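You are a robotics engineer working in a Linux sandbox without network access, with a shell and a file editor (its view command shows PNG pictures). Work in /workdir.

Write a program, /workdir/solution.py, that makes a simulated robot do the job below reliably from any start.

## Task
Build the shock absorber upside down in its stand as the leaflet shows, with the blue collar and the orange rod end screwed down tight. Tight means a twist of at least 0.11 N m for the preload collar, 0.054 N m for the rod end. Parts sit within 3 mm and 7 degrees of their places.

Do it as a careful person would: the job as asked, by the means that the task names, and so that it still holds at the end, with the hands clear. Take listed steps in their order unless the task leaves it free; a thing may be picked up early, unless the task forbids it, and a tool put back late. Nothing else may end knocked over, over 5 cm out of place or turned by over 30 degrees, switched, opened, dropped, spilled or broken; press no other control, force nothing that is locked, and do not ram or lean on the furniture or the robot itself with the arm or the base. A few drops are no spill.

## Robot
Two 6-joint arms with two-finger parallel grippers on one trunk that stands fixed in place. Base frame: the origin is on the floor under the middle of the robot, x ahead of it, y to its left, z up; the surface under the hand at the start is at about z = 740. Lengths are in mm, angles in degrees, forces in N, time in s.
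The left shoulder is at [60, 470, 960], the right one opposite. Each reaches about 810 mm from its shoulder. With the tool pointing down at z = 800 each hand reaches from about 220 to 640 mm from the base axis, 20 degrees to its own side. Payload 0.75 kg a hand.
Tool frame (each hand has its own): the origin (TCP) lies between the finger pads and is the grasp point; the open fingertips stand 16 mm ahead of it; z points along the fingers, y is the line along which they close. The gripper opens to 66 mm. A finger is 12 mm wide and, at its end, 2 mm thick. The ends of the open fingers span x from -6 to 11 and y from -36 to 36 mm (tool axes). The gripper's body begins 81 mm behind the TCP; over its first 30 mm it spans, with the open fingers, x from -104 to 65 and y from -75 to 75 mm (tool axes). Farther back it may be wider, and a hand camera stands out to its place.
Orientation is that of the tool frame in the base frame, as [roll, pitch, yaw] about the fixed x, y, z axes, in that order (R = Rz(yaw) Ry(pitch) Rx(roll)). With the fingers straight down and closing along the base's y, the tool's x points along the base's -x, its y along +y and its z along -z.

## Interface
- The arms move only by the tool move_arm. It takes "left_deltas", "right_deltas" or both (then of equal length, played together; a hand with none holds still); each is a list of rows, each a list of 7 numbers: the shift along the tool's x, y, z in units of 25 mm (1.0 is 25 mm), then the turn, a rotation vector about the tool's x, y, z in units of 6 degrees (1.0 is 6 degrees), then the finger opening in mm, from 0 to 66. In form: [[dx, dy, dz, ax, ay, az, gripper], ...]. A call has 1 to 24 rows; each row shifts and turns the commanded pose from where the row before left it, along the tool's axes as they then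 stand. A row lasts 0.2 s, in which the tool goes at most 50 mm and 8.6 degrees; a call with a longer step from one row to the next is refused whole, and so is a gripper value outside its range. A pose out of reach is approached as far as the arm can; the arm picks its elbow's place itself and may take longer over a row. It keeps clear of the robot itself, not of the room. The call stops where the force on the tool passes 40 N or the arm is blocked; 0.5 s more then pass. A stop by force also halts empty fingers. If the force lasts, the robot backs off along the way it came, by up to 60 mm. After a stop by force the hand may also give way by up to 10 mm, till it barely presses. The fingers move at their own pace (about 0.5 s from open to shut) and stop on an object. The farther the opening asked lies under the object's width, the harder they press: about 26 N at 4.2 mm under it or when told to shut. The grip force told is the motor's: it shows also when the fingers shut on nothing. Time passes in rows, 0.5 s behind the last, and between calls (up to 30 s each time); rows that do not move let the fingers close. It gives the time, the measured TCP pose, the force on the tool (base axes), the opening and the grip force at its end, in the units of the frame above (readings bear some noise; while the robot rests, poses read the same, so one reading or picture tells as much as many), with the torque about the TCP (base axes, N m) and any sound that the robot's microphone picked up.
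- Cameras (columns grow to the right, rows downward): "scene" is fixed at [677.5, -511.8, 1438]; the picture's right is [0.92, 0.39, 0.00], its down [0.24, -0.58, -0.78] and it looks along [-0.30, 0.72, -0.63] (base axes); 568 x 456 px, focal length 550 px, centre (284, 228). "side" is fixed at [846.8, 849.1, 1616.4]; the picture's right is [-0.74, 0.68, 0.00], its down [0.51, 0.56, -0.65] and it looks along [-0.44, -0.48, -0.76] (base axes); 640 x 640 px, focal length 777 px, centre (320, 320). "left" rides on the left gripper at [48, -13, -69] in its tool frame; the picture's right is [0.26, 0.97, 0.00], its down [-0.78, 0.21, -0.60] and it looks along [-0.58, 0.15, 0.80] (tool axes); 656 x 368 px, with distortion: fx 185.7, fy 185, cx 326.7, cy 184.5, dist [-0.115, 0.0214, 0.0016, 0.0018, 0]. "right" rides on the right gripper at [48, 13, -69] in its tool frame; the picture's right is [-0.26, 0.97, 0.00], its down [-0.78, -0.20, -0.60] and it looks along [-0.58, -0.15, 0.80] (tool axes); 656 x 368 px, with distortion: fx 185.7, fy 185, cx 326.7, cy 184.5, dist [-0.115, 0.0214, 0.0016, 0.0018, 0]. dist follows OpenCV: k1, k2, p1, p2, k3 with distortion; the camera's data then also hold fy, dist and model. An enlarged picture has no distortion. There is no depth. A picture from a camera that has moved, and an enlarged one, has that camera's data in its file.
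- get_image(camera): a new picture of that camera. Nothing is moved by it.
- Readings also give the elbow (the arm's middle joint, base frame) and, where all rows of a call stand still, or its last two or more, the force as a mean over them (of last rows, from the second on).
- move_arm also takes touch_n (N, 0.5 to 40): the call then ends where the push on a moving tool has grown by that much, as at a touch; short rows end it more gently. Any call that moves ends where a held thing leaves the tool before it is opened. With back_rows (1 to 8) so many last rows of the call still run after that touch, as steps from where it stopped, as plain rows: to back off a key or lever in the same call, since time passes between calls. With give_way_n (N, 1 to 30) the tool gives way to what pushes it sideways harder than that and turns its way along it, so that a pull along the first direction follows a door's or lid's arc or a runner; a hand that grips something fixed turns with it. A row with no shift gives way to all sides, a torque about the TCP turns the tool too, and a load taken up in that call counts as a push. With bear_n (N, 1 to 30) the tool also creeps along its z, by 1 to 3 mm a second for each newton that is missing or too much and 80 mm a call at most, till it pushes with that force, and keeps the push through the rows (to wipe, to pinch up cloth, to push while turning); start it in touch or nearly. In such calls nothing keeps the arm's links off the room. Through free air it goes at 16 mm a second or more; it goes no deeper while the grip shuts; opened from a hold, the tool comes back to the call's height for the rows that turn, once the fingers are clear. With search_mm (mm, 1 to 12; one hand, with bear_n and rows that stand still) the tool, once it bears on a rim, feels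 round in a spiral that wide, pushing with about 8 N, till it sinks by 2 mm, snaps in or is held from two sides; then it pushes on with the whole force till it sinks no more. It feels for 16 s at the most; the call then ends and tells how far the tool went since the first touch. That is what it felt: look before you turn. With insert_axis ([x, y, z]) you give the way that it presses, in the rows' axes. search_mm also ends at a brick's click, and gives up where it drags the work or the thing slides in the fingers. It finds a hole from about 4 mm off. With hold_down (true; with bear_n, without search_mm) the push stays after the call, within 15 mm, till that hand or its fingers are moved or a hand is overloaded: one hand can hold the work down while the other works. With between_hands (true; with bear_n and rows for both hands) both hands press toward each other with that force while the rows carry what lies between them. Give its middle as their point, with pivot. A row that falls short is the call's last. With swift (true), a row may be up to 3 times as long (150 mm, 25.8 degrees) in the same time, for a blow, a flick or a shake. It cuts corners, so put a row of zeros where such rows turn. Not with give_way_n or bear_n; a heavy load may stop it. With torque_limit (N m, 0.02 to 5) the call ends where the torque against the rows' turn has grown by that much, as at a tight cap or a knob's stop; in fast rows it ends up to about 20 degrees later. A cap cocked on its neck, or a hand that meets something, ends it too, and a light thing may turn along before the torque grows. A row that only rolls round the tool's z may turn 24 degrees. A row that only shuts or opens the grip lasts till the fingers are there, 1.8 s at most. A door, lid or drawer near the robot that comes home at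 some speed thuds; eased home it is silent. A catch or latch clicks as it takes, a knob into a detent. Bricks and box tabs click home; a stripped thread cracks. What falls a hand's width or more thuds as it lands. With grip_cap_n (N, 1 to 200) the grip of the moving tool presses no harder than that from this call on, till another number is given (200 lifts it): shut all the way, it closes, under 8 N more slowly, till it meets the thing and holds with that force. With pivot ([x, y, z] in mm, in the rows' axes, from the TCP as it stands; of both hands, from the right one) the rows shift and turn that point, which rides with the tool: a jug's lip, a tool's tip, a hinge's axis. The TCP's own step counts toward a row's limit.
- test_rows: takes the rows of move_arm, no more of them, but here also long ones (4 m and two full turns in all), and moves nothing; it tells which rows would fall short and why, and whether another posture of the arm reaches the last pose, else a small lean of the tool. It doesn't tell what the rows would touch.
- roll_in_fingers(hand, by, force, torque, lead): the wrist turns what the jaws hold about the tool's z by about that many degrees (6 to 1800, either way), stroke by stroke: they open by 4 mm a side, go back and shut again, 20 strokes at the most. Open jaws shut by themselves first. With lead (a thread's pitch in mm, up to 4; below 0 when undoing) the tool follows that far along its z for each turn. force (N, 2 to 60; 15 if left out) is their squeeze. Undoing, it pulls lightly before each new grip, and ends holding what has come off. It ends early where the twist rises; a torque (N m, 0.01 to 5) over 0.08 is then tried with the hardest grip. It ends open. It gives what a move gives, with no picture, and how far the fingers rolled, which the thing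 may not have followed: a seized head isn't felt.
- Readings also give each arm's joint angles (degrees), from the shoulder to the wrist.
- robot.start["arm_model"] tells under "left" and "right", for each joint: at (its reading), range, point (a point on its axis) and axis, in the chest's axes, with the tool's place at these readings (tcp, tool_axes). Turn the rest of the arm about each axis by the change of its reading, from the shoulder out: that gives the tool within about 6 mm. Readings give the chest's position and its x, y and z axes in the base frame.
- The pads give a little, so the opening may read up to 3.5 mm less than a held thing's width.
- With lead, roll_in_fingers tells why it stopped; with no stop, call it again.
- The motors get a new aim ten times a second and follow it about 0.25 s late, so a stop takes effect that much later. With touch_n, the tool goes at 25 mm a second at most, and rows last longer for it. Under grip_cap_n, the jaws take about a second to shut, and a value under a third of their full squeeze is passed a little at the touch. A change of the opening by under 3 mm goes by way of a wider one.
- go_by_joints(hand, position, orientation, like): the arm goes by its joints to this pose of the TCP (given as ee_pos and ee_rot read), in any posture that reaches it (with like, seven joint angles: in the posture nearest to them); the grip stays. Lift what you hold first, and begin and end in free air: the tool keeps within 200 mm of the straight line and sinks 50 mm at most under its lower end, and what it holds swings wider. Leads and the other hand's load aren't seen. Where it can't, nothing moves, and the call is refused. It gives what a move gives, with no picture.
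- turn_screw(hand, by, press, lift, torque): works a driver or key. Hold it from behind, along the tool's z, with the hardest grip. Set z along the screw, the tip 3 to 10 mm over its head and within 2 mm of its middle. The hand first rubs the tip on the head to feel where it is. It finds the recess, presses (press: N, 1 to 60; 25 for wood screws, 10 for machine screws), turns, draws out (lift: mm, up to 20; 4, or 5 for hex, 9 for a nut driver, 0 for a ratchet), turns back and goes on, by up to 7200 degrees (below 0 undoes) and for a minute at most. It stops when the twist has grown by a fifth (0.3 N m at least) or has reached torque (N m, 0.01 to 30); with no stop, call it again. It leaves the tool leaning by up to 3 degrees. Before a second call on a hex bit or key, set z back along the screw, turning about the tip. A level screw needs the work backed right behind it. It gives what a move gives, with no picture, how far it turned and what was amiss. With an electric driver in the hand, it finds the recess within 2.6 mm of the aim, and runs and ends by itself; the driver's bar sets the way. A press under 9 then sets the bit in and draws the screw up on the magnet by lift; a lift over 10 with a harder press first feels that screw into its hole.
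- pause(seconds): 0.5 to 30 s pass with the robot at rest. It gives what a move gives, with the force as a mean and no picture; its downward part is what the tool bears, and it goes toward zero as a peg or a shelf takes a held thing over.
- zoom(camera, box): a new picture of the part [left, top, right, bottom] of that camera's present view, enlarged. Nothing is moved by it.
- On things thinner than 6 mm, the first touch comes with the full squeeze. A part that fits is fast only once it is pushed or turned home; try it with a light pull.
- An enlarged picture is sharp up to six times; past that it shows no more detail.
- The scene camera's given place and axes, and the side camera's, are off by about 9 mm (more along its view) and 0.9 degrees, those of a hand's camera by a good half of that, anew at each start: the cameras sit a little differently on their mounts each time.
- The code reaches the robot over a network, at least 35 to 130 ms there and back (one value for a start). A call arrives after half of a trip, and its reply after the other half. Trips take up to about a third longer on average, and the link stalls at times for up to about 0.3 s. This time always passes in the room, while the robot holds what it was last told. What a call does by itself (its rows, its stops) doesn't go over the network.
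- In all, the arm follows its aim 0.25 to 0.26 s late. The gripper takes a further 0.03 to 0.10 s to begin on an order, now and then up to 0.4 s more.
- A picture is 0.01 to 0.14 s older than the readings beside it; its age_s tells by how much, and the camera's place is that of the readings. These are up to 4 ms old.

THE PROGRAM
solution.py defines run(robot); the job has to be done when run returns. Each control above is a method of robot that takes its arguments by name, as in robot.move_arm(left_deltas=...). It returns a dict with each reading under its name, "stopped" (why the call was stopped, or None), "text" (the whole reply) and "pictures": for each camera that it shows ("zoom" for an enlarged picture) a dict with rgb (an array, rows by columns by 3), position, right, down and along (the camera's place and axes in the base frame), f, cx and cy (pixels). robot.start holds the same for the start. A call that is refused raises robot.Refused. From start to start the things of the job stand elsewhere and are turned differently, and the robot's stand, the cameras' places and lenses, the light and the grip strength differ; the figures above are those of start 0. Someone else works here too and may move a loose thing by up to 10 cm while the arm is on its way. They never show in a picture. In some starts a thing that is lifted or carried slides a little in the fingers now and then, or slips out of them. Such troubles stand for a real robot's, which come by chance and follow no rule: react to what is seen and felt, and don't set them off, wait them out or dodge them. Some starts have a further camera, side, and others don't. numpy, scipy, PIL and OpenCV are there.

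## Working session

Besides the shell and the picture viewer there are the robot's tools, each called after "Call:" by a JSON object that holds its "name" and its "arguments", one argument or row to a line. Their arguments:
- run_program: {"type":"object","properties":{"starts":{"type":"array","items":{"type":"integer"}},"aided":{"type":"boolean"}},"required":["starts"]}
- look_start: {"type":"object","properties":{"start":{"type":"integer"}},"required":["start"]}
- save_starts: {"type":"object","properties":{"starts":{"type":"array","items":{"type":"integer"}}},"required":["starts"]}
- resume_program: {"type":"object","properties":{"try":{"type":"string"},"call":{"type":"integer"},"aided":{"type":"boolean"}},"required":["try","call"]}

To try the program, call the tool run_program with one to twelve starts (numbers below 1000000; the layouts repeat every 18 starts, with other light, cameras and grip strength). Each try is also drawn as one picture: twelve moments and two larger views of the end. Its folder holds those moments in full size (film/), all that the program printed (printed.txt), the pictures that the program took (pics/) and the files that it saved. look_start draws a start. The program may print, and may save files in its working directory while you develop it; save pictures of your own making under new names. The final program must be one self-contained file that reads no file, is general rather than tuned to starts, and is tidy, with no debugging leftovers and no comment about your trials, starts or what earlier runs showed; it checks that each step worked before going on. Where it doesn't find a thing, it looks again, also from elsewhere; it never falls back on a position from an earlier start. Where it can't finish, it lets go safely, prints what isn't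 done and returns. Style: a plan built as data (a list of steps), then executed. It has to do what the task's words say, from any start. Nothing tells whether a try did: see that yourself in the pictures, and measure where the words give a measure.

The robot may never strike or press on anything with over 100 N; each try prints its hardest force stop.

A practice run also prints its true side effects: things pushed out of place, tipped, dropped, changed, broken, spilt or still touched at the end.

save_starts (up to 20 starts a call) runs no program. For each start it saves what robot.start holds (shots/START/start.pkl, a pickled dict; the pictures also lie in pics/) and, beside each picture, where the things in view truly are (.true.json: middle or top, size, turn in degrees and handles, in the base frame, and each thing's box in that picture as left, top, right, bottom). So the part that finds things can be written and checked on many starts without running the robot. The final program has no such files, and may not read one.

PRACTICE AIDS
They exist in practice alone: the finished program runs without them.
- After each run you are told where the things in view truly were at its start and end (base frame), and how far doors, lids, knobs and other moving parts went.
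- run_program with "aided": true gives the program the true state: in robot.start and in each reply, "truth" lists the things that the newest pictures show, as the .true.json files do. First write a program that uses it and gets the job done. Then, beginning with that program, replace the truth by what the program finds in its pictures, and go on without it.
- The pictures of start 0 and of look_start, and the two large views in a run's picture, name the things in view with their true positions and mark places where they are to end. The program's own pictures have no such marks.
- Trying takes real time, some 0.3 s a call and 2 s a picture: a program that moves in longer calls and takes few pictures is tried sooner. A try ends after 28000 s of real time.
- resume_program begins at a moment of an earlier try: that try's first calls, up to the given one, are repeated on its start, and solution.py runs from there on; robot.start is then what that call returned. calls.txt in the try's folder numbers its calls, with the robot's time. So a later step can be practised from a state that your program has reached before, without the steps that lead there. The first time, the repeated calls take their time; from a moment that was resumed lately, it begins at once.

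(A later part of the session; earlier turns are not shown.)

```bash
cd /workdir; ls; ls src dev snap
```

```text
an1.py
an2.py
an3.py
an4.py
dev
exp
fit0.py
lg.py
lib0.py
mont.py
pics
runs
sfm.py
shots
show.py
snap
solution.py
src
start0
tr.py
v
dev:
a1.py
b1.pkl
b1.py
bias.py
blocked.py
build.py
c1.py
c2.py
c3.py
c4.py
c5.py
cal.pkl
cams.pkl
creep.py
cs.py
d1.py
d10.py
d11.py
d2.py
d3.py
d4.py
d5.py
d6.py
d7.py
d8.py
d9.py
e1.py
e2.py
e3.py
e34.py
e35.py
e36.py
e37.py
e4.py
e5.py
ed.py
ends.py
ev.py
gaps.py
grips.py
hts.py
ih.py
ih_025.pkl
ih_027.pkl
ih_pack.py
ihp.py
ihr.py
ihv.py
ihz.py
inhand.py
k1.py
k2.py
kq.py
lib.py
lint.py
mock.py
mounts.pkl
ms.pkl
ms.py
ms2.py
ms3.py
mt.py
mt2.py
mt_pack.py
n1.py
p1.py
play.pkl
play.py
play2.py
play3.py
play4.py
pnp.pkl
r1.py
r2.py
r3.py
raw.py
rp.py
scene.py
slip.py
st.py
stalls.py
standpath.py
sum.py
sv.pkl
sv.py
sv2.py
sv3.py
t1.py
t10.py
t11.py
t12.py
t13.py
t14.py
t15.py
t151.py
t156.py
t16.py
t2.py
t3.py
t4.py
t5.py
t6.py
t7.py
t8.py
t9.py
tail.py
tc.py
touch.py
tw.py
tw2.py
tw3.py
tw4.py

snap:
final031.py
src025
src027
src028
src029
src030
src032
src034
src035

src:
00_head.py
10_shapes.py
20_vision.py
30_kin.py
40_arm.py
50_bench.py
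60_job.py
```

```bash
cd /workdir/dev; cat mock.py; cat build.py; cat tail.py
```

```text
# whole plan on an ideal robot with vision stubbed: finds crashes and planning dead ends
import lib
from scene import *
import traceback
class V:
    def __init__(s): s.blinds=[]
    def behind(s,b): return s
    def boldness(s,a,b,c): return np.zeros(len(c))
class Gap(float):
    def __sub__(s,o): return 0.
class M:
    Refused=KeyboardInterrupt;start=st
    def __init__(s): s.P={h:read_pose(st,h) for h in ('left','right')};s.g={h:66. for h in s.P};s.rows=0;s.calls=0;s.kind=STAND;s.tw=0
    def move_arm(s,left_deltas=None,right_deltas=None,**k):
        h='left' if left_deltas else 'right';s.calls+=1;K=s.J.arms[h=='right'].linkage
        for r in left_deltas or right_deltas:
            r=np.array(r);assert norm(r[:3])<=2 and (norm(r[3:6])*6<=8.6 or (not r[:5].any() and abs(r[5])<=4)),r
            s.P[h]=s.P[h]@shift(r[:3]*25)@turn(r[3:6]*6);s.g[h]=r[6] or Gap(HANDLING[s.kind].widths[1]-1);s.rows+=1
            q=K.angles(s.P[h]);assert ((q>K.low)&(q<K.high)).all() and q[2]>5,q
            if not r[6] and not r[:5].any(): s.tw+=r[5]*6
        o={'stopped':None,'text':''};H=HANDLING[s.kind]
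        for h,P in s.P.items(): o.update({h+'_ee_pos':origin(P),h+'_ee_rot':Rotation.from_matrix(P[:3,:3]).as_euler('xyz',degrees=True),h+'_finger_gap':s.g[h],h+'_contact_force':[0,0,0],h+'_ft_torque':[0,0,.5*(H.pitch>0 and s.tw>H.winding())]})
        return o
Arm.PLAY=Arm.PLAY*float(os.environ.get("P",0));Arm.view=lambda s,b:V();Arm.bear=lambda s,f:None
lib.refine=lambda v,k,g,*a,**kw:(.5 if 'axes' in kw else .9,g[len(g)//2 if len(a)>3 else 0]);lib.fit=lambda s,p,*a:p
_r=Bench.route;HI=[]
def route(s,a,g): p=_r(s,a,g);HI.append(round(origin(a.linkage.pose(p))[:,2].max()-max(origin(g)[2],origin(a.pose)[2])));return p
Bench.route=route
def go(s,prep=None,upto=None):
    J,B,A=scene(s);m=M();m.J=J;t0=time.time();HI.clear()
    if prep: prep(J,B)
    for a in A:a.robot=m;a.snags.append(shift([300,0,1500]))
    for step in PLAN:
        if step.action in (Job.calibrate,Job.survey): continue
        if step.arguments and m.kind is not step.arguments[0]:
            if m.kind is upto: break
            m.kind=step.arguments[0];m.tw=0
        try:
            if not perform(m,J,replace(step,tries=2)): print(s,'FAILED',step.what);return False
        except Exception: print(s,traceback.format_exc()[-900:]);return False
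    print(s,'ok calls',m.calls,'rows',m.rows,'cpu',round(time.time()-t0),'detours',[h for h in HI if h>70],flush=True);return True
if __name__=='__main__':
    for s in eval(sys.argv[1]): go(s)
import glob,sys
s=''.join(open(f).read() for f in sorted(glob.glob('/workdir/src/*.py')))
if len(sys.argv)<2 or sys.argv[1]!='final': s+=open('/workdir/dev/tail.py').read()+f"STOP_AFTER={sys.argv[1] if len(sys.argv)>1 else ''!r}\n"
compile(s,'s','exec');open('/workdir/solution.py','w').write(s);print(len(s.split('\n')),'lines')


# ======================= development only =======================
import pickle, time, traceback
np.set_printoptions(precision=1, suppress=True, linewidth=220)
cv2.setNumThreads(1)
class Log:
    def __init__(s, robot):
        s.r = robot; s.start = robot.start; s.Refused = robot.Refused; s.truth = {}; s.age = {}; s.log = []; s.ev = []; s.log.append(('start', {}, s.slim(robot.start))); s.t = 0
    def slim(s, r):
        for t in r.get('truth', []): s.truth[t['name']] = t; s.age[t['name']] = len(s.log)
        r = {k: v for k, v in r.items()}; r['real'] = time.time(); r['text'] = r['text'][:1800]
        r['pictures'] = {c: {k: (cv2.imencode('.jpg', v[..., ::-1], [1, 96, cv2.IMWRITE_JPEG_SAMPLING_FACTOR, cv2.IMWRITE_JPEG_SAMPLING_FACTOR_444])[1] if k == 'rgb' else v) for k, v in p.items()} for c, p in r.get('pictures', {}).items()}; return r
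    def __getattr__(s, n):
        def f(**k):
            if time.time() - T0 > LIMIT or len(TROUBLES) > MOST: raise SystemError('dev limit')
            r = getattr(s.r, n)(**k); s.log.append((n, k, s.slim(r))); s.t = r.get('time_s', s.t)
            x = [l for l in r['text'].split('\n') if n != 'zoom' and l and not l.startswith(('left_', 'right_', 'chest', 'time_s', 'left joints', 'right joints', 'truth', 'head pan', 'stops so far'))]
            if x: say('   !!', ' / '.join(x)[:260])
            return r
        return f
def say(*a): print(f'{len(LOG.log)-1:4d}', *a)
TN = {'stand': 'shock stand', 'holder': 'shock parts holder'}
def versus(kind, pose):
    if pose is None: return 'none'
    t = LOG.truth.get(TN.get(kind.name, kind.name)); m = kind.middle(pose)
    s = f'{m} y{yaw_of(pose):.1f} t{angle_between(axis_of(pose), Z):.1f}'
    return s + (f" | err {m - t['centre']} y{t['yaw']:.0f} t{t['tilt']}{'' if LOG.age[t['name']] >= len(LOG.log)-2 else ' (old)'}" if t else '')
DEPTH = [0]
_spot, _refine, _view = spot, refine, Arm.view
def spot(view, kind, *a):
    DEPTH[0] += 1; r = _spot(view, kind, *a); DEPTH[0] -= 1; return r
def refine(view, kind, *a, **k):
    r = _refine(view, kind, *a, **k)
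    if not DEPTH[0]:
        say(f'      see {kind.name} {r[0]:.2f}', versus(kind, r[1]))
        LOG.ev.append(dict(call=view.call, kind=kind.name, merit=r[0], pose=r[1], camera=view.camera, args=a, kw=k, blinds=[(next((K.name for K in (STAND, *PARTS) if K.shape is sh), view.gap), P) for sh, P in view.blinds]))
    return r
def view_(self, box):
    v = _view(self, box); v.call = len(LOG.log) - 1; v.gap = self.gap; LOG.log[-1][2]['camera'] = v.camera; LOG.log[-1][2]['tool'] = self.pose; return v
Arm.view = view_
def trace(cls, name, after, before=None):
    f = getattr(cls, name)
    def g(self, *a, **k):
        if before: say(before(self, *a))
        r = f(self, *a, **k); x = after and after(self, r, *a)
        if x: say(x)
        return r
    setattr(cls, name, g)
TR = []
def _l(s, r, point, line, height, *a):
    x = f'      lower to {height:.1f} {r} ' + ' '.join(f'({p[0]:.1f},{p[1]:.1f},{p[2] + origin(line)[2] - height:.1f}|{F:.0f})' for P, F in TR for p in [carry(inverse(line) @ P, point)]); return x
_lower, _settle = Arm.lower, Arm.settle
def lower_(s, *a): TR.clear(); r = _lower(s, *a); say(_l(s, r, *a)); return r
def settle_(s, goal, point, *a):
    TR.clear(); TR.append((s.pose, 0)); _settle(s, goal, point, *a); say('      settle', *[carry(P, point) - carry(goal, point) for P, F in TR], f'ang {angle_between(axis_of(goal), axis_of(s.pose)):.1f} F{TR[-1][1]:.0f}')
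Arm.lower, Arm.settle = lower_, settle_
def _s(s, r, *a):
    e = LOG.log[-1][2]; TR.append((s.pose, e[s.hand + '_contact_force'][2])); e['qc'] = s.command; e['q'] = s.reading
trace(Arm, '_send', _s)
trace(Arm, 'grip', lambda s, r, o: f'      grip {s.hand} {o:.0f} -> {s.gap}' if o == 0 else '')
TW = []
trace(Arm, 'roll', lambda s, r, *a: TW.append(f'{s.angles[5]:.0f}:{s.twist:.2f}/{s.push:.0f}' + ('S' if r else '')))
def rel(kind):
    T = LOG.truth
    return f"rel {wrap(T[kind.name]['yaw'] - T['shock body']['yaw'])} z {T[kind.name]['centre'][2]} stand {T['shock stand']['yaw']}" if T else ''
trace(Job, 'leave', None, lambda s, a: f'    leave {a.load.name} ' + rel(a.load))
def _w(s, r, arm, h, *a): kind = COLLAR if h is HANDLING[COLLAR] else ROD_END; x = f'    wind {r} {s.turned[kind]:.0f} {rel(kind)} gap {arm.gap} ' + ' '.join(TW); TW.clear(); return x
trace(Job, 'pull_tight', _w)
trace(Job, 'choose_grasp', lambda s, g, k: f'    grasp {k.name} {g.cost:.1f} ' + (f'{g.arm.hand} direct={g.direct} lean {angle_between(axis_of(g.grip), -Z):.0f} q {g.arm.linkage.angles(g.place @ g.grip).round()}' if g.arm else ''))
trace(Job, 'recognise', lambda s, r, k, v: f'    recognise {k.name} {r} ' + versus(k, s.places.get(k)))
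trace(Job, 'examine_shaft', lambda s, r, a: f'      shaft tip off {carry(inverse(s.bench.seated(BODY)) @ s.places[BODY], Z * 115)} ' + versus(BODY, s.places[BODY]))
trace(Job, 'examine_load', lambda s, r, a: f'      in hand {carry(a.load_pose, Z * HANDLING[a.load].hold)} axis {np.degrees(axis_of(a.load_pose)[:2])} gap {a.gap}')
trace(Job, 'travel', lambda s, r, a, g: f'    travel {a.hand} {origin(g).round()} err {origin(a.pose) - origin(g)} q {a.angles.round()}')
for _n in ('set_down', 'insert'): trace(Job, _n, None, lambda s, a, _n=_n: f'  {_n} {a.load.name}')
_perform, _run = perform, run
def perform(robot, job, step):
    say(f'STEP {step.what}  t={LOG.t:.0f} real={time.time() - T0:.0f} cpu={time.process_time():.0f} slid={job.bench.slid}')
    if step.what == 'put the preload collar on' and layout_of() in FORCE:
        job.bench.note(COLLAR, COLLAR.overturned(job.places[COLLAR])); say('   !! FAKE FLIP')
    if step.what == 'put the spring seat on' and layout_of() in FORCE2:
        object.__setattr__(SEAT, 'reversible', True); job.bench.note(SEAT, SEAT.overturned(job.places[SEAT])); say('   !! FAKE FLIP')
    r = _perform(robot, job, step)
    if step.action.__name__ == 'calibrate': say('offsets', *[(a.offsets * 10).round() / 10 for a in job.arms])
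    return r and step.what != STOP_AFTER and not (layout_of() in FORCE and step.what.startswith('screw the pre'))
def run(robot):
    global LOG, T0
    LOG = Log(robot); T0 = time.time()
    try: _run(LOG)
    except Exception: print(traceback.format_exc())
    finally: pickle.dump(LOG.log, open('log.pkl', 'wb')); pickle.dump(LOG.ev, open('ev.pkl', 'wb'))
_print = print
def print(*a):
    _print(*a, file=open('trace.txt', 'a'))
    if not str(a[0])[:4].strip().isdigit(): _print(*a); TROUBLES.append(a)
STANDS = {0: [352.0, 237.0], 1: [459.0, 65.0], 2: [482.0, 187.0], 3: [375.0, 115.0], 4: [447.0, 132.0], 5: [487.0, 139.0], 6: [393.0, 208.0], 7: [467.0, 225.0], 8: [436.0, 225.0], 9: [502.0, 119.0], 10: [425.0, 242.0], 11: [363.0, 130.0], 12: [455.0, 183.0], 13: [465.0, 11.0], 14: [341.0, 84.0], 15: [413.0, 109.0], 16: [381.0, 127.0], 17: [346.0, 226.0]}
_move = Arm.move
def move_(arm, goal, step=25.0):
    if arm.load and step == 10 and 'truth' in LOG.start:
        t = next((t for l in LOG.log for t in l[2].get('truth', []) if t['name'] == 'shock stand'))
        layout = min(STANDS, key=lambda k: norm(np.array(STANDS[k]) - t['centre'][:2]))
        if arm.load in FAKE.get(layout, []):
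            FAKE[layout].remove(arm.load); a = 1.7 * layout + len(FAKE[layout]); side = (6 + 6 * (arm.load is BODY)) * np.array([np.cos(a), np.sin(a), -.5])
            _move(arm, shift(side) @ goal @ turn(Y, 7), 10); say('   !! FAKE DROP', arm.load.name, origin(arm.pose))
            arm.grip(arm.gap + 6); _move(arm, shift(Z * 45) @ arm.pose); arm.grip(0); raise Trouble('fake drop')
    _move(arm, goal, step)
Arm.move = move_
trace(Arm, 'trim', lambda s, r, d: f'      trim {s.hand} {d:.1f}')
trace(Arm, 'drag', lambda s, r, w: f'      drag {w} to {origin(s.pose)}', lambda s, w: f'      drag from {origin(s.pose)}')
def layout_of():
    t = next((t for l in LOG.log for t in l[2].get('truth', []) if t['name'] == 'shock stand'), None)
    return t and min(STANDS, key=lambda k: norm(np.array(STANDS[k]) - t['centre'][:2]))
_sd = Job.set_down
def sd_(s, arm):
    k = arm.load; _sd(s, arm)
    if k is SEAT and SEAT.reversible and upright(s.places[SEAT]): object.__setattr__(SEAT, 'reversible', False); say('   !! FAKE OVER')
Job.set_down = sd_
FORCE = (); FORCE2 = ()
FAKE = {}
TROUBLES = []; LIMIT = 4500; MOST = 8
```

```bash
cd /workdir; diff -r snap/src035 src
```

```text
diff -r snap/src035/40_arm.py src/40_arm.py
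24a25
>         self.squeeze = reply[self.hand + "_grasp_force"]
259,263c260,279
< def calibrate(sightings):
<     """Set the arms' joint offsets from sightings (arm, kind, tool pose, seen pose) of things flat on the bench."""
<     arms = list(dict.fromkeys(sighting[0] for sighting in sightings))
<     records = [(arm, kind, arm.linkage.angles(tool) - arm.offsets, inverse(tool) @ seen)
<                for arm, kind, tool, seen in sightings]
---
> @dataclass
> class Sighting:
>     """A thing flat on the bench, as an arm with these joint readings saw it in its tool's frame."""
> 
>     arm: Arm
>     kind: Kind
>     sure: float
>     reading: np.ndarray
>     local: np.ndarray
> 
>     def pose(self, offsets=0):
>         return self.arm.linkage.pose(self.reading + offsets) @ self.local
> 
> 
> def credible(sightings):
>     """The sightings that roughly agree with the surest one of the same thing."""
>     surest = {each.kind: each.pose() for each in sorted(sightings, key=lambda each: each.sure)}
>     errors = [inverse(surest[each.kind]) @ each.pose() for each in sightings]
>     return [each for each, error in zip(sightings, errors)
>             if norm(origin(error)) < 100 and abs(wrap(yaw_of(error), 180)) < 25]
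264a281,283
> 
> def calibrate(arms, sightings):
>     """Set the arms' joint offsets so that all sightings show the things level, on the bench and in one place."""
268,270c287,288
<         for landmark in dict.fromkeys(record[1] for record in records):
<             poses = np.array([arm.linkage.pose(reading + offsets[arm]) @ local
<                               for arm, kind, reading, local in records if kind is landmark])
---
>         for kind in dict.fromkeys(each.kind for each in sightings):
>             poses = np.array([each.pose(offsets[each.arm]) for each in sightings if each.kind is kind])
diff -r snap/src035/60_job.py src/60_job.py
5a6
> INNER_LOOKOUTS = ((330, 50, 0, -60), (300, 30, 0, 0), (280, 60, 0, 60))
27a29
>         self.dead_ends = []         # (kind, point) where a part seemed to be but could not be had
29a32
>         self.firmest = np.inf       # the push that the fingers pass on without sliding
63,64c66,69
<             mounted, before = False, len(sightings)
<             for where in LOOKOUTS[::-1] + TURNED_LOOKOUTS:
---
>             mounted, count = False, 0
>             for where in LOOKOUTS[::-1] + TURNED_LOOKOUTS + INNER_LOOKOUTS:
>                 if count >= 5 and where in INNER_LOOKOUTS:
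>                     break
67,75c72,74
<                 wide = arm.view(WIDE)
<                 for kind in (STAND, HOLDER) if mounted else ():
<                     sure, pose = spot(wide, kind)
<                     if sure > GLIMPSED:
<                         view = arm.look(carry(pose, kind.corners()), 8)
<                         sure, pose = refine(view, kind, [pose], np.array([10, 10, 10, 4, 4, 4]))
<                     if sure > CLEARLY_SEEN:
<                         sightings.append((arm, kind, arm.pose, pose))
<             if len(sightings) < before + 2:
---
>                 sightings += self.landmarks(arm) if mounted else []
>                 count = sum(each.arm is arm for each in credible(sightings))
>             if count < 2:
77c76,87
<         calibrate(sightings)
---
>         calibrate(self.arms, credible(sightings))
> 
>     def landmarks(self, arm):
>         """Sightings of the stand and the holder from where an arm is."""
>         wide = arm.view(WIDE)
>         for kind in (STAND, HOLDER):
>             sure, pose = spot(wide, kind)
>             if sure > GLIMPSED:
>                 view = arm.look(carry(pose, kind.corners()), 8)
>                 sure, pose = refine(view, kind, [pose], np.array([10, 10, 10, 4, 4, 4]))
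>             if sure > CLEARLY_SEEN:
>                 yield Sighting(arm, kind, sure, arm.reading, inverse(arm.pose) @ pose)
96a107
>             self.dead_ends.clear()
103c114,115
<             return on_bench(point) and not (kind is COLLAR and self.bench.over(STAND, point, -22))
---
>             in_vain = sum(other is kind and norm((point - end)[:2]) < 15 for other, end in self.dead_ends)
>             return on_bench(point) and in_vain < 2 and not (kind is COLLAR and self.bench.over(STAND, point, -22))
116a129,133
>     def give_up(self, kind):
>         """Forget where a part seemed to be, so that it is sought anew."""
>         if kind in PARTS:
>             self.dead_ends.append((kind, kind.middle(self.places.pop(kind))))
> 
137,138c154
<             if kind in PARTS:
<                 del self.places[kind]
---
>             self.give_up(kind)
248,249c264
<                 if kind in PARTS:
<                     del self.places[kind]
---
>                 self.give_up(kind)
263a279
>         self.give_up(kind)
417,418c433,437
<     def grip_mounted(self, kind, tool):
<         """Grip a part on the shock, with the hand turned like the pose tool."""
---
>     def grip_mounted(self, kind, tool, spinning=False):
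>         """Grip a part on the shock, with the hand turned like the pose tool.
> 
>         To be spun it has to lie on the hand's axis; the middle of the pads holds it better.
>         """
424c443,444
<         arm.settle(shift(origin(tools[0]) - origin(tool)) @ tool, handling.pad() * Z, 1.2)
---
>         goal = shift(origin(tools[0]) - origin(tool)) @ tool @ shift(-X * (0 if spinning else handling.pad_x))
>         arm.settle(goal, handling.pad() * Z, 1.2)
505c525,526
<             self.grip_mounted(kind, tool)
---
>             length = length if to_go > 60 else min(length, 100)
>             self.grip_mounted(kind, tool, length > 100)
530,533c551,561
<         """Turn a part gently up to the tool roll last, holding the stand down. Gives whether it became tight."""
<         yaw, lowest, twists = yaw_of(self.places[STAND]), origin(arm.pose)[2] - 4, [0]
<         while arm.angles[5] < last - 3 and (len(twists) < 6 or origin(arm.pose)[2] > lowest):
<             arm.bear(max(arm.push, handling.press))
---
>         """Turn a part gently up to the tool roll last, holding the stand down. Gives whether it became tight.
> 
>         Fingers that have slid on the part no longer tell its twist; they press less the next time.
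>         """
>         yaw, start, twists = yaw_of(self.places[STAND]), arm.pose, [0]
>         press = min(handling.press, self.firmest, arm.squeeze / 2)
>         while arm.angles[5] < last - 3:
>             arm.bear(max(arm.push, press))
>             if norm(origin(arm.pose - start)) > 4.5 and (press > 8 or len(twists) > 6):
>                 self.firmest = max(8, press - 3.5)
>                 break
565c593
<     tries: int = 6
---
>     tries: int = 8
```

```bash
cd /workdir/dev; export OMP_NUM_THREADS=1 OPENBLAS_NUM_THREADS=1; sed -i "s/h+'_finger_gap':s.g\[h\],/h+'_finger_gap':s.g[h],h+'_grasp_force':30,/" mock.py; python build.py; python lint.py | grep -v unused; time python mock.py "(13,)"
```

```text
2112 lines
13 ok calls 350 rows 2557 cpu 84 detours [115]
real	1m24.745s
user	1m23.977s
sys	0m0.474s
```

```bash
cd /workdir/src; sed -n 1,330p 60_job.py
```

```text
# --------------------------------------------------------------------- job

# Where a hand looks out from, above everything on the bench: x, y to its own side, lean, and yaw to that side.
LOOKOUTS = ((300, 150, 0, -15), (380, 110, 5, -15), (430, 130, 15, -15))
TURNED_LOOKOUTS = ((390, 95, 0, 30), (440, 170, 0, -100))
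INNER_LOOKOUTS = ((330, 50, 0, -60), (300, 30, 0, 0), (280, 60, 0, 60))
FAR_LOOKOUTS = ((260, 330, 0, 0), (450, 330, 10, 0), (500, 220, 25, -30), (440, 170, 0, 150))
OVER_SHOCK = TABLE + 175
PARKED = (295, 380, 0, -25)
TILES = ((137, 0, 347, 180), (307, 0, 517, 180))
WIDE = (137, 0, 517, 210)
NEARBY = grid(range(-8, 9), range(-8, 9), [0]) * 1.5
GLIMPSED, SEEN, CLEARLY_SEEN = 0.2, 0.35, 0.55
# The shifts (along the camera's uncertain direction) and turns with which a part is offered to its place.
FEELING_FOR_SHAFT = ((0, 0), (0, 0), (1.5, 0), (-1.5, 0), (3, 0), (-3, 0))
FEELING_FOR_SLOT = ((0, 0), (0, 8), (0, -8), (2, 0), (-2, 0),
                    *((0, side * yaw) for yaw in range(19, 90, 13) for side in (1, -1)))


def lookout(arm, x, y, lean, yaw, height=1045):
    return shift([x, arm.side * y, height]) @ turn(Z, arm.side * yaw) @ turn(Y, -lean) @ DOWN


class Job:
    def __init__(self, robot):
        self.arms = [Arm(robot, hand) for hand in ("left", "right")]
        self.bench = Bench()
        self.places = self.bench.places
        self.dead_ends = []         # (kind, point) where a part seemed to be but could not be had
        self.turned = {}
        self.free_twists = [0.03]   # read while a thread ran freely: the wrist's own friction
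        self.firmest = np.inf       # the push that the fingers pass on without sliding

    # ---- moving about

    def travel(self, arm, goal):
        """Take an arm to a pose, with the other one out of the way."""
        for other in self.arms:
            if other is not arm:
                self.park(other)
        arm.follow(self.bench.route(arm, goal))

    def park(self, arm):
        goal = lookout(arm, *PARKED, height=1090)
        if norm(origin(arm.pose) - origin(goal)) > 30:
            arm.follow(self.bench.route(arm, goal))

    def raise_hands(self):
        for arm in self.arms:
            arm.rise(1060, 25)

    def let_go(self):
        for arm in self.arms:
            if arm.load:
                self.set_down(arm)

    def withdraw(self):
        for arm in self.arms:
            self.park(arm)

    # ---- looking

    def calibrate(self):
        sightings = []
        for arm in self.arms:
            mounted, count = False, 0
            for where in LOOKOUTS[::-1] + TURNED_LOOKOUTS + INNER_LOOKOUTS:
                if count >= 5 and where in INNER_LOOKOUTS:
                    break
                self.travel(arm, lookout(arm, *where))
                mounted = mounted or arm.find_mount()
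                sightings += self.landmarks(arm) if mounted else []
                count = sum(each.arm is arm for each in credible(sightings))
            if count < 2:
                raise Trouble(f"the {arm.hand} camera saw too little of the stand and the holder")
        calibrate(self.arms, credible(sightings))

    def landmarks(self, arm):
        """Sightings of the stand and the holder from where an arm is."""
        wide = arm.view(WIDE)
        for kind in (STAND, HOLDER):
            sure, pose = spot(wide, kind)
            if sure > GLIMPSED:
                view = arm.look(carry(pose, kind.corners()), 8)
                sure, pose = refine(view, kind, [pose], np.array([10, 10, 10, 4, 4, 4]))
            if sure > CLEARLY_SEEN:
                yield Sighting(arm, kind, sure, arm.reading, inverse(arm.pose) @ pose)

    def survey(self, *wanted):
        """Find all loose things; where a wanted one is missing, look from farther afield too."""
        loose = [kind for kind in (STAND, HOLDER, LEAFLET, BODY, SPRING, COLLAR, ROD_END, SEAT, BUMP_STOP)
                 if kind not in self.bench.built and (kind in PARTS or kind not in self.places)]
        views = []
        for lookouts in (LOOKOUTS, TURNED_LOOKOUTS + FAR_LOOKOUTS):
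            for arm in sorted(self.arms, key=lambda arm: abs(origin(arm.pose)[1])):
                arm.opening = 66
                for where in lookouts:
                    self.travel(arm, lookout(arm, *where))
                    views += [arm.view(box) for box in TILES]
            for kind in loose:
                self.places.pop(kind, None)
            missing = [kind for kind in loose if not self.recognise(kind, views) and kind in (wanted or loose)]
            if not missing:
                break
        self.bench.chart([view.behind(self.bench.blinds()) for view in views])
        if missing:
            self.dead_ends.clear()
            raise Trouble("cannot find the " + ", ".join(kind.name for kind in missing))
        self.bench.builder = min(self.arms, key=lambda arm: arm.distance(origin(self.places[STAND])))

    def recognise(self, kind, views):
        """Note where these views best agree that a thing is. Gives whether it shows at all."""
        def allowed(point):
            in_vain = sum(other is kind and norm((point - end)[:2]) < 15 for other, end in self.dead_ends)
            return on_bench(point) and in_vain < 2 and not (kind is COLLAR and self.bench.over(STAND, point, -22))

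        def support(finding):
            return sum([sure for sure, pose in found if norm(kind.middle(pose - finding[1])) < 10][:3]) + finding[0]

        blinds = self.bench.blinds(kind) if kind in PARTS else []
        if kind in PARTS and LEAFLET in self.places:
            blinds.append((LEAFLET.shape, self.places[LEAFLET]))
        found = [each for each in ranked(spot(view.behind(blinds), kind, allowed) for view in views) if each[0]]
        sure, pose = max(found, key=support, default=(0, None))
        if sure > SEEN:
            self.bench.note(kind, self.bench.rested(kind, pose) if kind in PARTS else levelled(pose))
        return sure > SEEN

    def give_up(self, kind):
        """Forget where a part seemed to be, so that it is sought anew."""
        if kind in PARTS:
            self.dead_ends.append((kind, kind.middle(self.places.pop(kind))))

    def examine(self, arm, kind, any_way_up=False):
        """Measure a loose thing from close by. Gives how far it is from how it was thought to lie."""
        old = self.places[kind]
        view = arm.look(carry(old, kind.corners()), 14).behind(self.bench.blinds(kind))
        guesses = list(old @ turn(Z, np.arange(0, 180, 20))) if kind is BODY and not upright(old) else [old]
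        if any_way_up:
            middle = kind.middle(old)
            guesses += [shift([*middle[:2], self.bench.floor(middle)]) @ pose for pose in kind.attitudes(True)]

        def spread(guess):
            firm = upright(guess) and not (any_way_up and kind.may_lean())
            return np.array([5, 5, 0.3, 0.3, 0.3, 8 * (kind is not BODY)] if firm else [5, 5, 1, 5, 5, 15])

        sure, pose = ranked(refine(view, kind, [guess], spread(guess), shifts=NEARBY) for guess in guesses)[0]
        if sure > SEEN:
            pose = pose @ turn(Z, 180 * (pose[:3, 0] @ old[:3, 0] < 0))
            self.bench.note(kind, self.bench.rested(kind, pose) if any_way_up else pose)
            tilt = angle_between(axis_of(self.places[kind]), axis_of(old))
            return max(norm(kind.middle(pose) - kind.middle(old)), tilt / 2)
        if not self.recognise(kind, [arm.view(WIDE)]):
            self.give_up(kind)
            raise Trouble(f"the {kind.name} is not where it was")
        return np.inf

    def examine_stand(self, arm):
        """Measure the stand, and so the shock in it, from where this arm is. Gives how far it has moved."""
        old = levelled(self.places[STAND])
        blinds, spread = self.bench.blinds() + arm.blinds(), np.array([5, 5, 3, 0.03, 0.03, 10])
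        view = arm.look(carry(old, STAND.corners()), 10).behind(blinds)
        sure, pose = refine(view, STAND, [old], spread, 4, NEARBY)
        if sure < CLEARLY_SEEN:
            elsewhere, guess = spot(arm.look(carry(old, STAND.corners()), 110).behind(arm.blinds()), STAND)
            if elsewhere > GLIMPSED:
                view = arm.look(carry(guess, STAND.corners()), 10).behind(arm.blinds())
                sure, pose = ranked([(sure, pose), refine(view, STAND, [levelled(guess)], spread, 4, NEARBY)])[0]
        if sure < SEEN:
            raise Trouble("the stand is not where it was")
        self.bench.note(STAND, pose)
        return norm(origin(levelled(pose) - old))

    def examine_shaft(self, arm):
        """Measure how the body leans in its slot."""
        body = self.bench.seated(BODY)
        view = arm.look(carry(body, BODY.corners()), 8).behind(self.bench.blinds(BODY) + arm.blinds())
        self.places[BODY] = fit([(view, DAMPER)], body, np.array([0.1, 0.1, 0.1, 0.2, 0.2, 0]), body, 1.5)

    def examine_load(self, arm):
        """Measure how the held part sits in the fingers. Gives by how many degrees it has swung in them."""
        kind = arm.load
        if not arm.holds():
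            raise Trouble(f"the {kind.name} has slipped from the fingers")
        held, pad = arm.pose @ arm.load_pose, carry(arm.pose, HANDLING[kind].pad())
        view = arm.look(carry(held, kind.corners()), 8).behind(self.bench.blinds(kind))
        plumb = arm.pose @ turn(Y, heading(-arm.pose[2, [2, 0]]))
        swings, needed = [0], SEEN
        if arm.gap > 10:
            spread = [2, 0.1, 2, 0.1, 3, 0.1]
            slides = 0.7 * grid(range(-7, 8), [0], range(-7, 32 if kind.height > 30 else 15))
            swings, needed = np.linspace(-30, 30, 2 * int(max(kind.height, 40) / 5) + 1), CLEARLY_SEEN
        elif kind in self.places:   # a narrow gap shows only one edge: trust the height while the part stands,
            spread, slides = [2, 0.05, 0, 0, 0, 0], 0.5 * np.outer(range(-6, 7), X)
        else:                       # and from then on take it to slide straight down
            spread, slides = [0, 0.05, 2, 0, 0, 0], 0.7 * np.outer(range(-4, 15), Z)
        sure, pose = refine(view, kind, [held], np.array(spread), 1.5, axes=plumb)
        if sure < 0.75:
            slides, tried = slides @ plumb[:3, :3].T, []
            for guess in turned_about(held, pad, np.outer(swings, plumb[:3, 1])):
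                scores = view.boldness(kind.shape, guess, slides)
                tried.append((scores.max(), shift(slides[scores.argmax()]) @ guess))
            surer, guess = refine(view, kind, [each for _, each in ranked(tried)[:5]], np.array(spread), 1, axes=plumb)
            if surer > max(sure + 0.07, needed):
                sure, pose = surer, guess
        if sure > SEEN:
            arm.load_pose = inverse(arm.pose) @ pose
        return angle_between(axis_of(held), axis_of(arm.pose @ arm.load_pose))

    def examine_mounted(self, arm, kind, heights):
        """Look for a part on the shock, about these heights over its place. Gives whether it is there."""
        seated = self.bench.seated(kind)
        guesses = seated @ shift(np.outer(heights, Z))
        view = arm.look(carry(guesses, kind.corners()), 10).behind(self.bench.blinds(kind))
        if kind is BODY:
            view.blinds.append((STAND.shape, self.places[STAND]))
        if kind is ROD_END:
            guesses = [guess @ turn(Z, yaw) for guess in guesses for yaw in kind.yaws]
        sure, pose = refine(view, kind, guesses, np.array([0.5, 0.5, 2, 0.5, 0.5, 15 * (kind is ROD_END)]))
        there = sure > SEEN and norm(origin(inverse(seated) @ pose)[:2]) < 4
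        if there:
            self.places[kind] = pose
        return there

    def inspect(self, kind):
        """Look for a part on the shock, from several sides if need be. Gives its height over its place, or None."""
        arm = self.bench.builder
        heights = [HANDLING[kind].thread]
        for viewpoint in self.bench.viewpoints():
            self.travel(arm, viewpoint)
            self.examine_stand(arm)
            if self.examine_mounted(arm, kind, heights):
                return self.bench.height(kind)
            heights = np.arange(0, self.bench.way_in(kind) + 5, 5)
        return None

    # ---- taking and putting

    def choose_grasp(self, kind):
        """Take a part straight to its place where that is easy; else have either arm set it down handier first."""
        bench, handling = self.bench, HANDLING[kind]
        if kind is STAND:
            return bench.grasp(bench.builder, kind, lambda *_: (None, np.zeros(1)), 0, handling.lean)
        best = min((bench.grasp(arm, kind, bench.mounting_costs, 0, handling.lean)
                    for arm in (self.arms if kind is BODY else [bench.builder])), key=lambda grasp: grasp.cost)
        detour = 7 + min(10, bench.mounting_costs(bench.builder, kind, handling.grips(0)[:1])[1].min())
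        for least_lean, most_lean in ((0, 60), (75, 145), (155, 180)):
            if best.cost < (np.inf if least_lean else detour + 1):
                break
            for arm in self.arms:
                grasp = bench.grasp(arm, kind, bench.resting_costs, least_lean, most_lean)
                if grasp.cost + detour < best.cost:
                    best = replace(grasp, cost=grasp.cost + detour, direct=False)
        return best

    def approach(self, kind):
        """Bring open fingers close over a thing that has been seen twice in the same place."""
        moved = np.inf
        for _ in range(8):
            grasp = self.choose_grasp(kind)
            if grasp.arm is None:
                for arm in self.arms:
                    arm.snags.clear()
                self.give_up(kind)
                raise Trouble(f"no hand can get at the {kind.name}")
            self.bench.note(kind, grasp.place)
            arm = grasp.arm
            arm.opening = float(HANDLING[kind].width(grasp.grip)) + 14
            self.travel(arm, backed(grasp.place @ grasp.grip, 90))
            if moved > 20:
                moved = self.examine(arm, kind, kind not in (STAND, BODY))
                if kind is BODY:
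                    self.align_with_holder(arm)
                continue
            arm.move(backed(grasp.place @ grasp.grip, 28))
            moved = self.examine(arm, kind, kind.may_lean())
            if moved < 5:
                return grasp
        self.give_up(kind)
        raise Trouble(f"the {kind.name} does not stay put")

    def align_with_holder(self, arm):
        """A body standing in the holder hides its tab, which lies along the holder."""
        body = self.places[BODY]
        if axis_of(body)[2] > 0.9 and origin(body)[2] > TABLE + 3:
            holder = shift((origin(body) - carry(self.places[HOLDER], HOLDER.patch)) * [1, 1, 0]) @ self.places[HOLDER]
            view = arm.look(carry(holder, HOLDER.corners()), 14).behind(self.bench.blinds())
            sure, pose = refine(view, HOLDER, [holder], np.array([5, 5, 0.3, 0.3, 0.3, 8]))
            self.places[HOLDER] = pose if sure > SEEN else holder
            if sure < SEEN:
                self.recognise(HOLDER, [arm.view(WIDE)])
            self.places[BODY] = shift(origin(body)) @ turn(Z, yaw_of(self.places[HOLDER]))

    def take(self, kind):
        """Grip a thing where it lies."""
        grasp = self.approach(kind)
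        arm, pad = grasp.arm, HANDLING[kind].pad()

        def goal():
            place = self.places[kind]
            if HANDLING[kind].is_round():
                place = shift(kind.middle(place) - kind.middle(grasp.place)) @ grasp.place
            return place @ grasp.grip

        arm.settle(backed(goal(), 18), pad, 2)
        arm.move(backed(goal(), 5), 6)
        arm.settle(goal(), pad)
        if self.examine(arm, kind) > 5:
            raise Trouble(f"the {kind.name} has moved")
        arm.settle(goal(), pad)
        if carry(arm.pose - goal(), pad)[2] > 3.5 and len(arm.snags) < 2:
            arm.snags.append(arm.pose)
            raise Trouble(f"the fingers do not get down to the {kind.name}")
        held = inverse(arm.pose) @ goal() @ inverse(grasp.grip)
        held[1, 3] = inverse(grasp.grip)[1, 3]
        arm.pinch(HANDLING[kind].width(grasp.grip))
        arm.load, arm.load_pose = kind, held
        if not arm.holds():
            arm.snags.append(arm.pose)
            raise Trouble(f"the fingers missed the {kind.name}")
        return grasp

    def lift(self, arm):
        """Lift a part just gripped. Seen where it still stands, it also tells the hand's true height."""
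        kind = arm.load
        self.examine_load(arm)
        place = self.places.pop(kind)
        if axis_of(place)[2] > 0.99:
            arm.trim(0.6 * np.clip(carry(place - arm.pose @ arm.load_pose, Z * HANDLING[kind].hold)[2], -4, 4))
        start, foot = arm.pose, origin(arm.load_pose)
```

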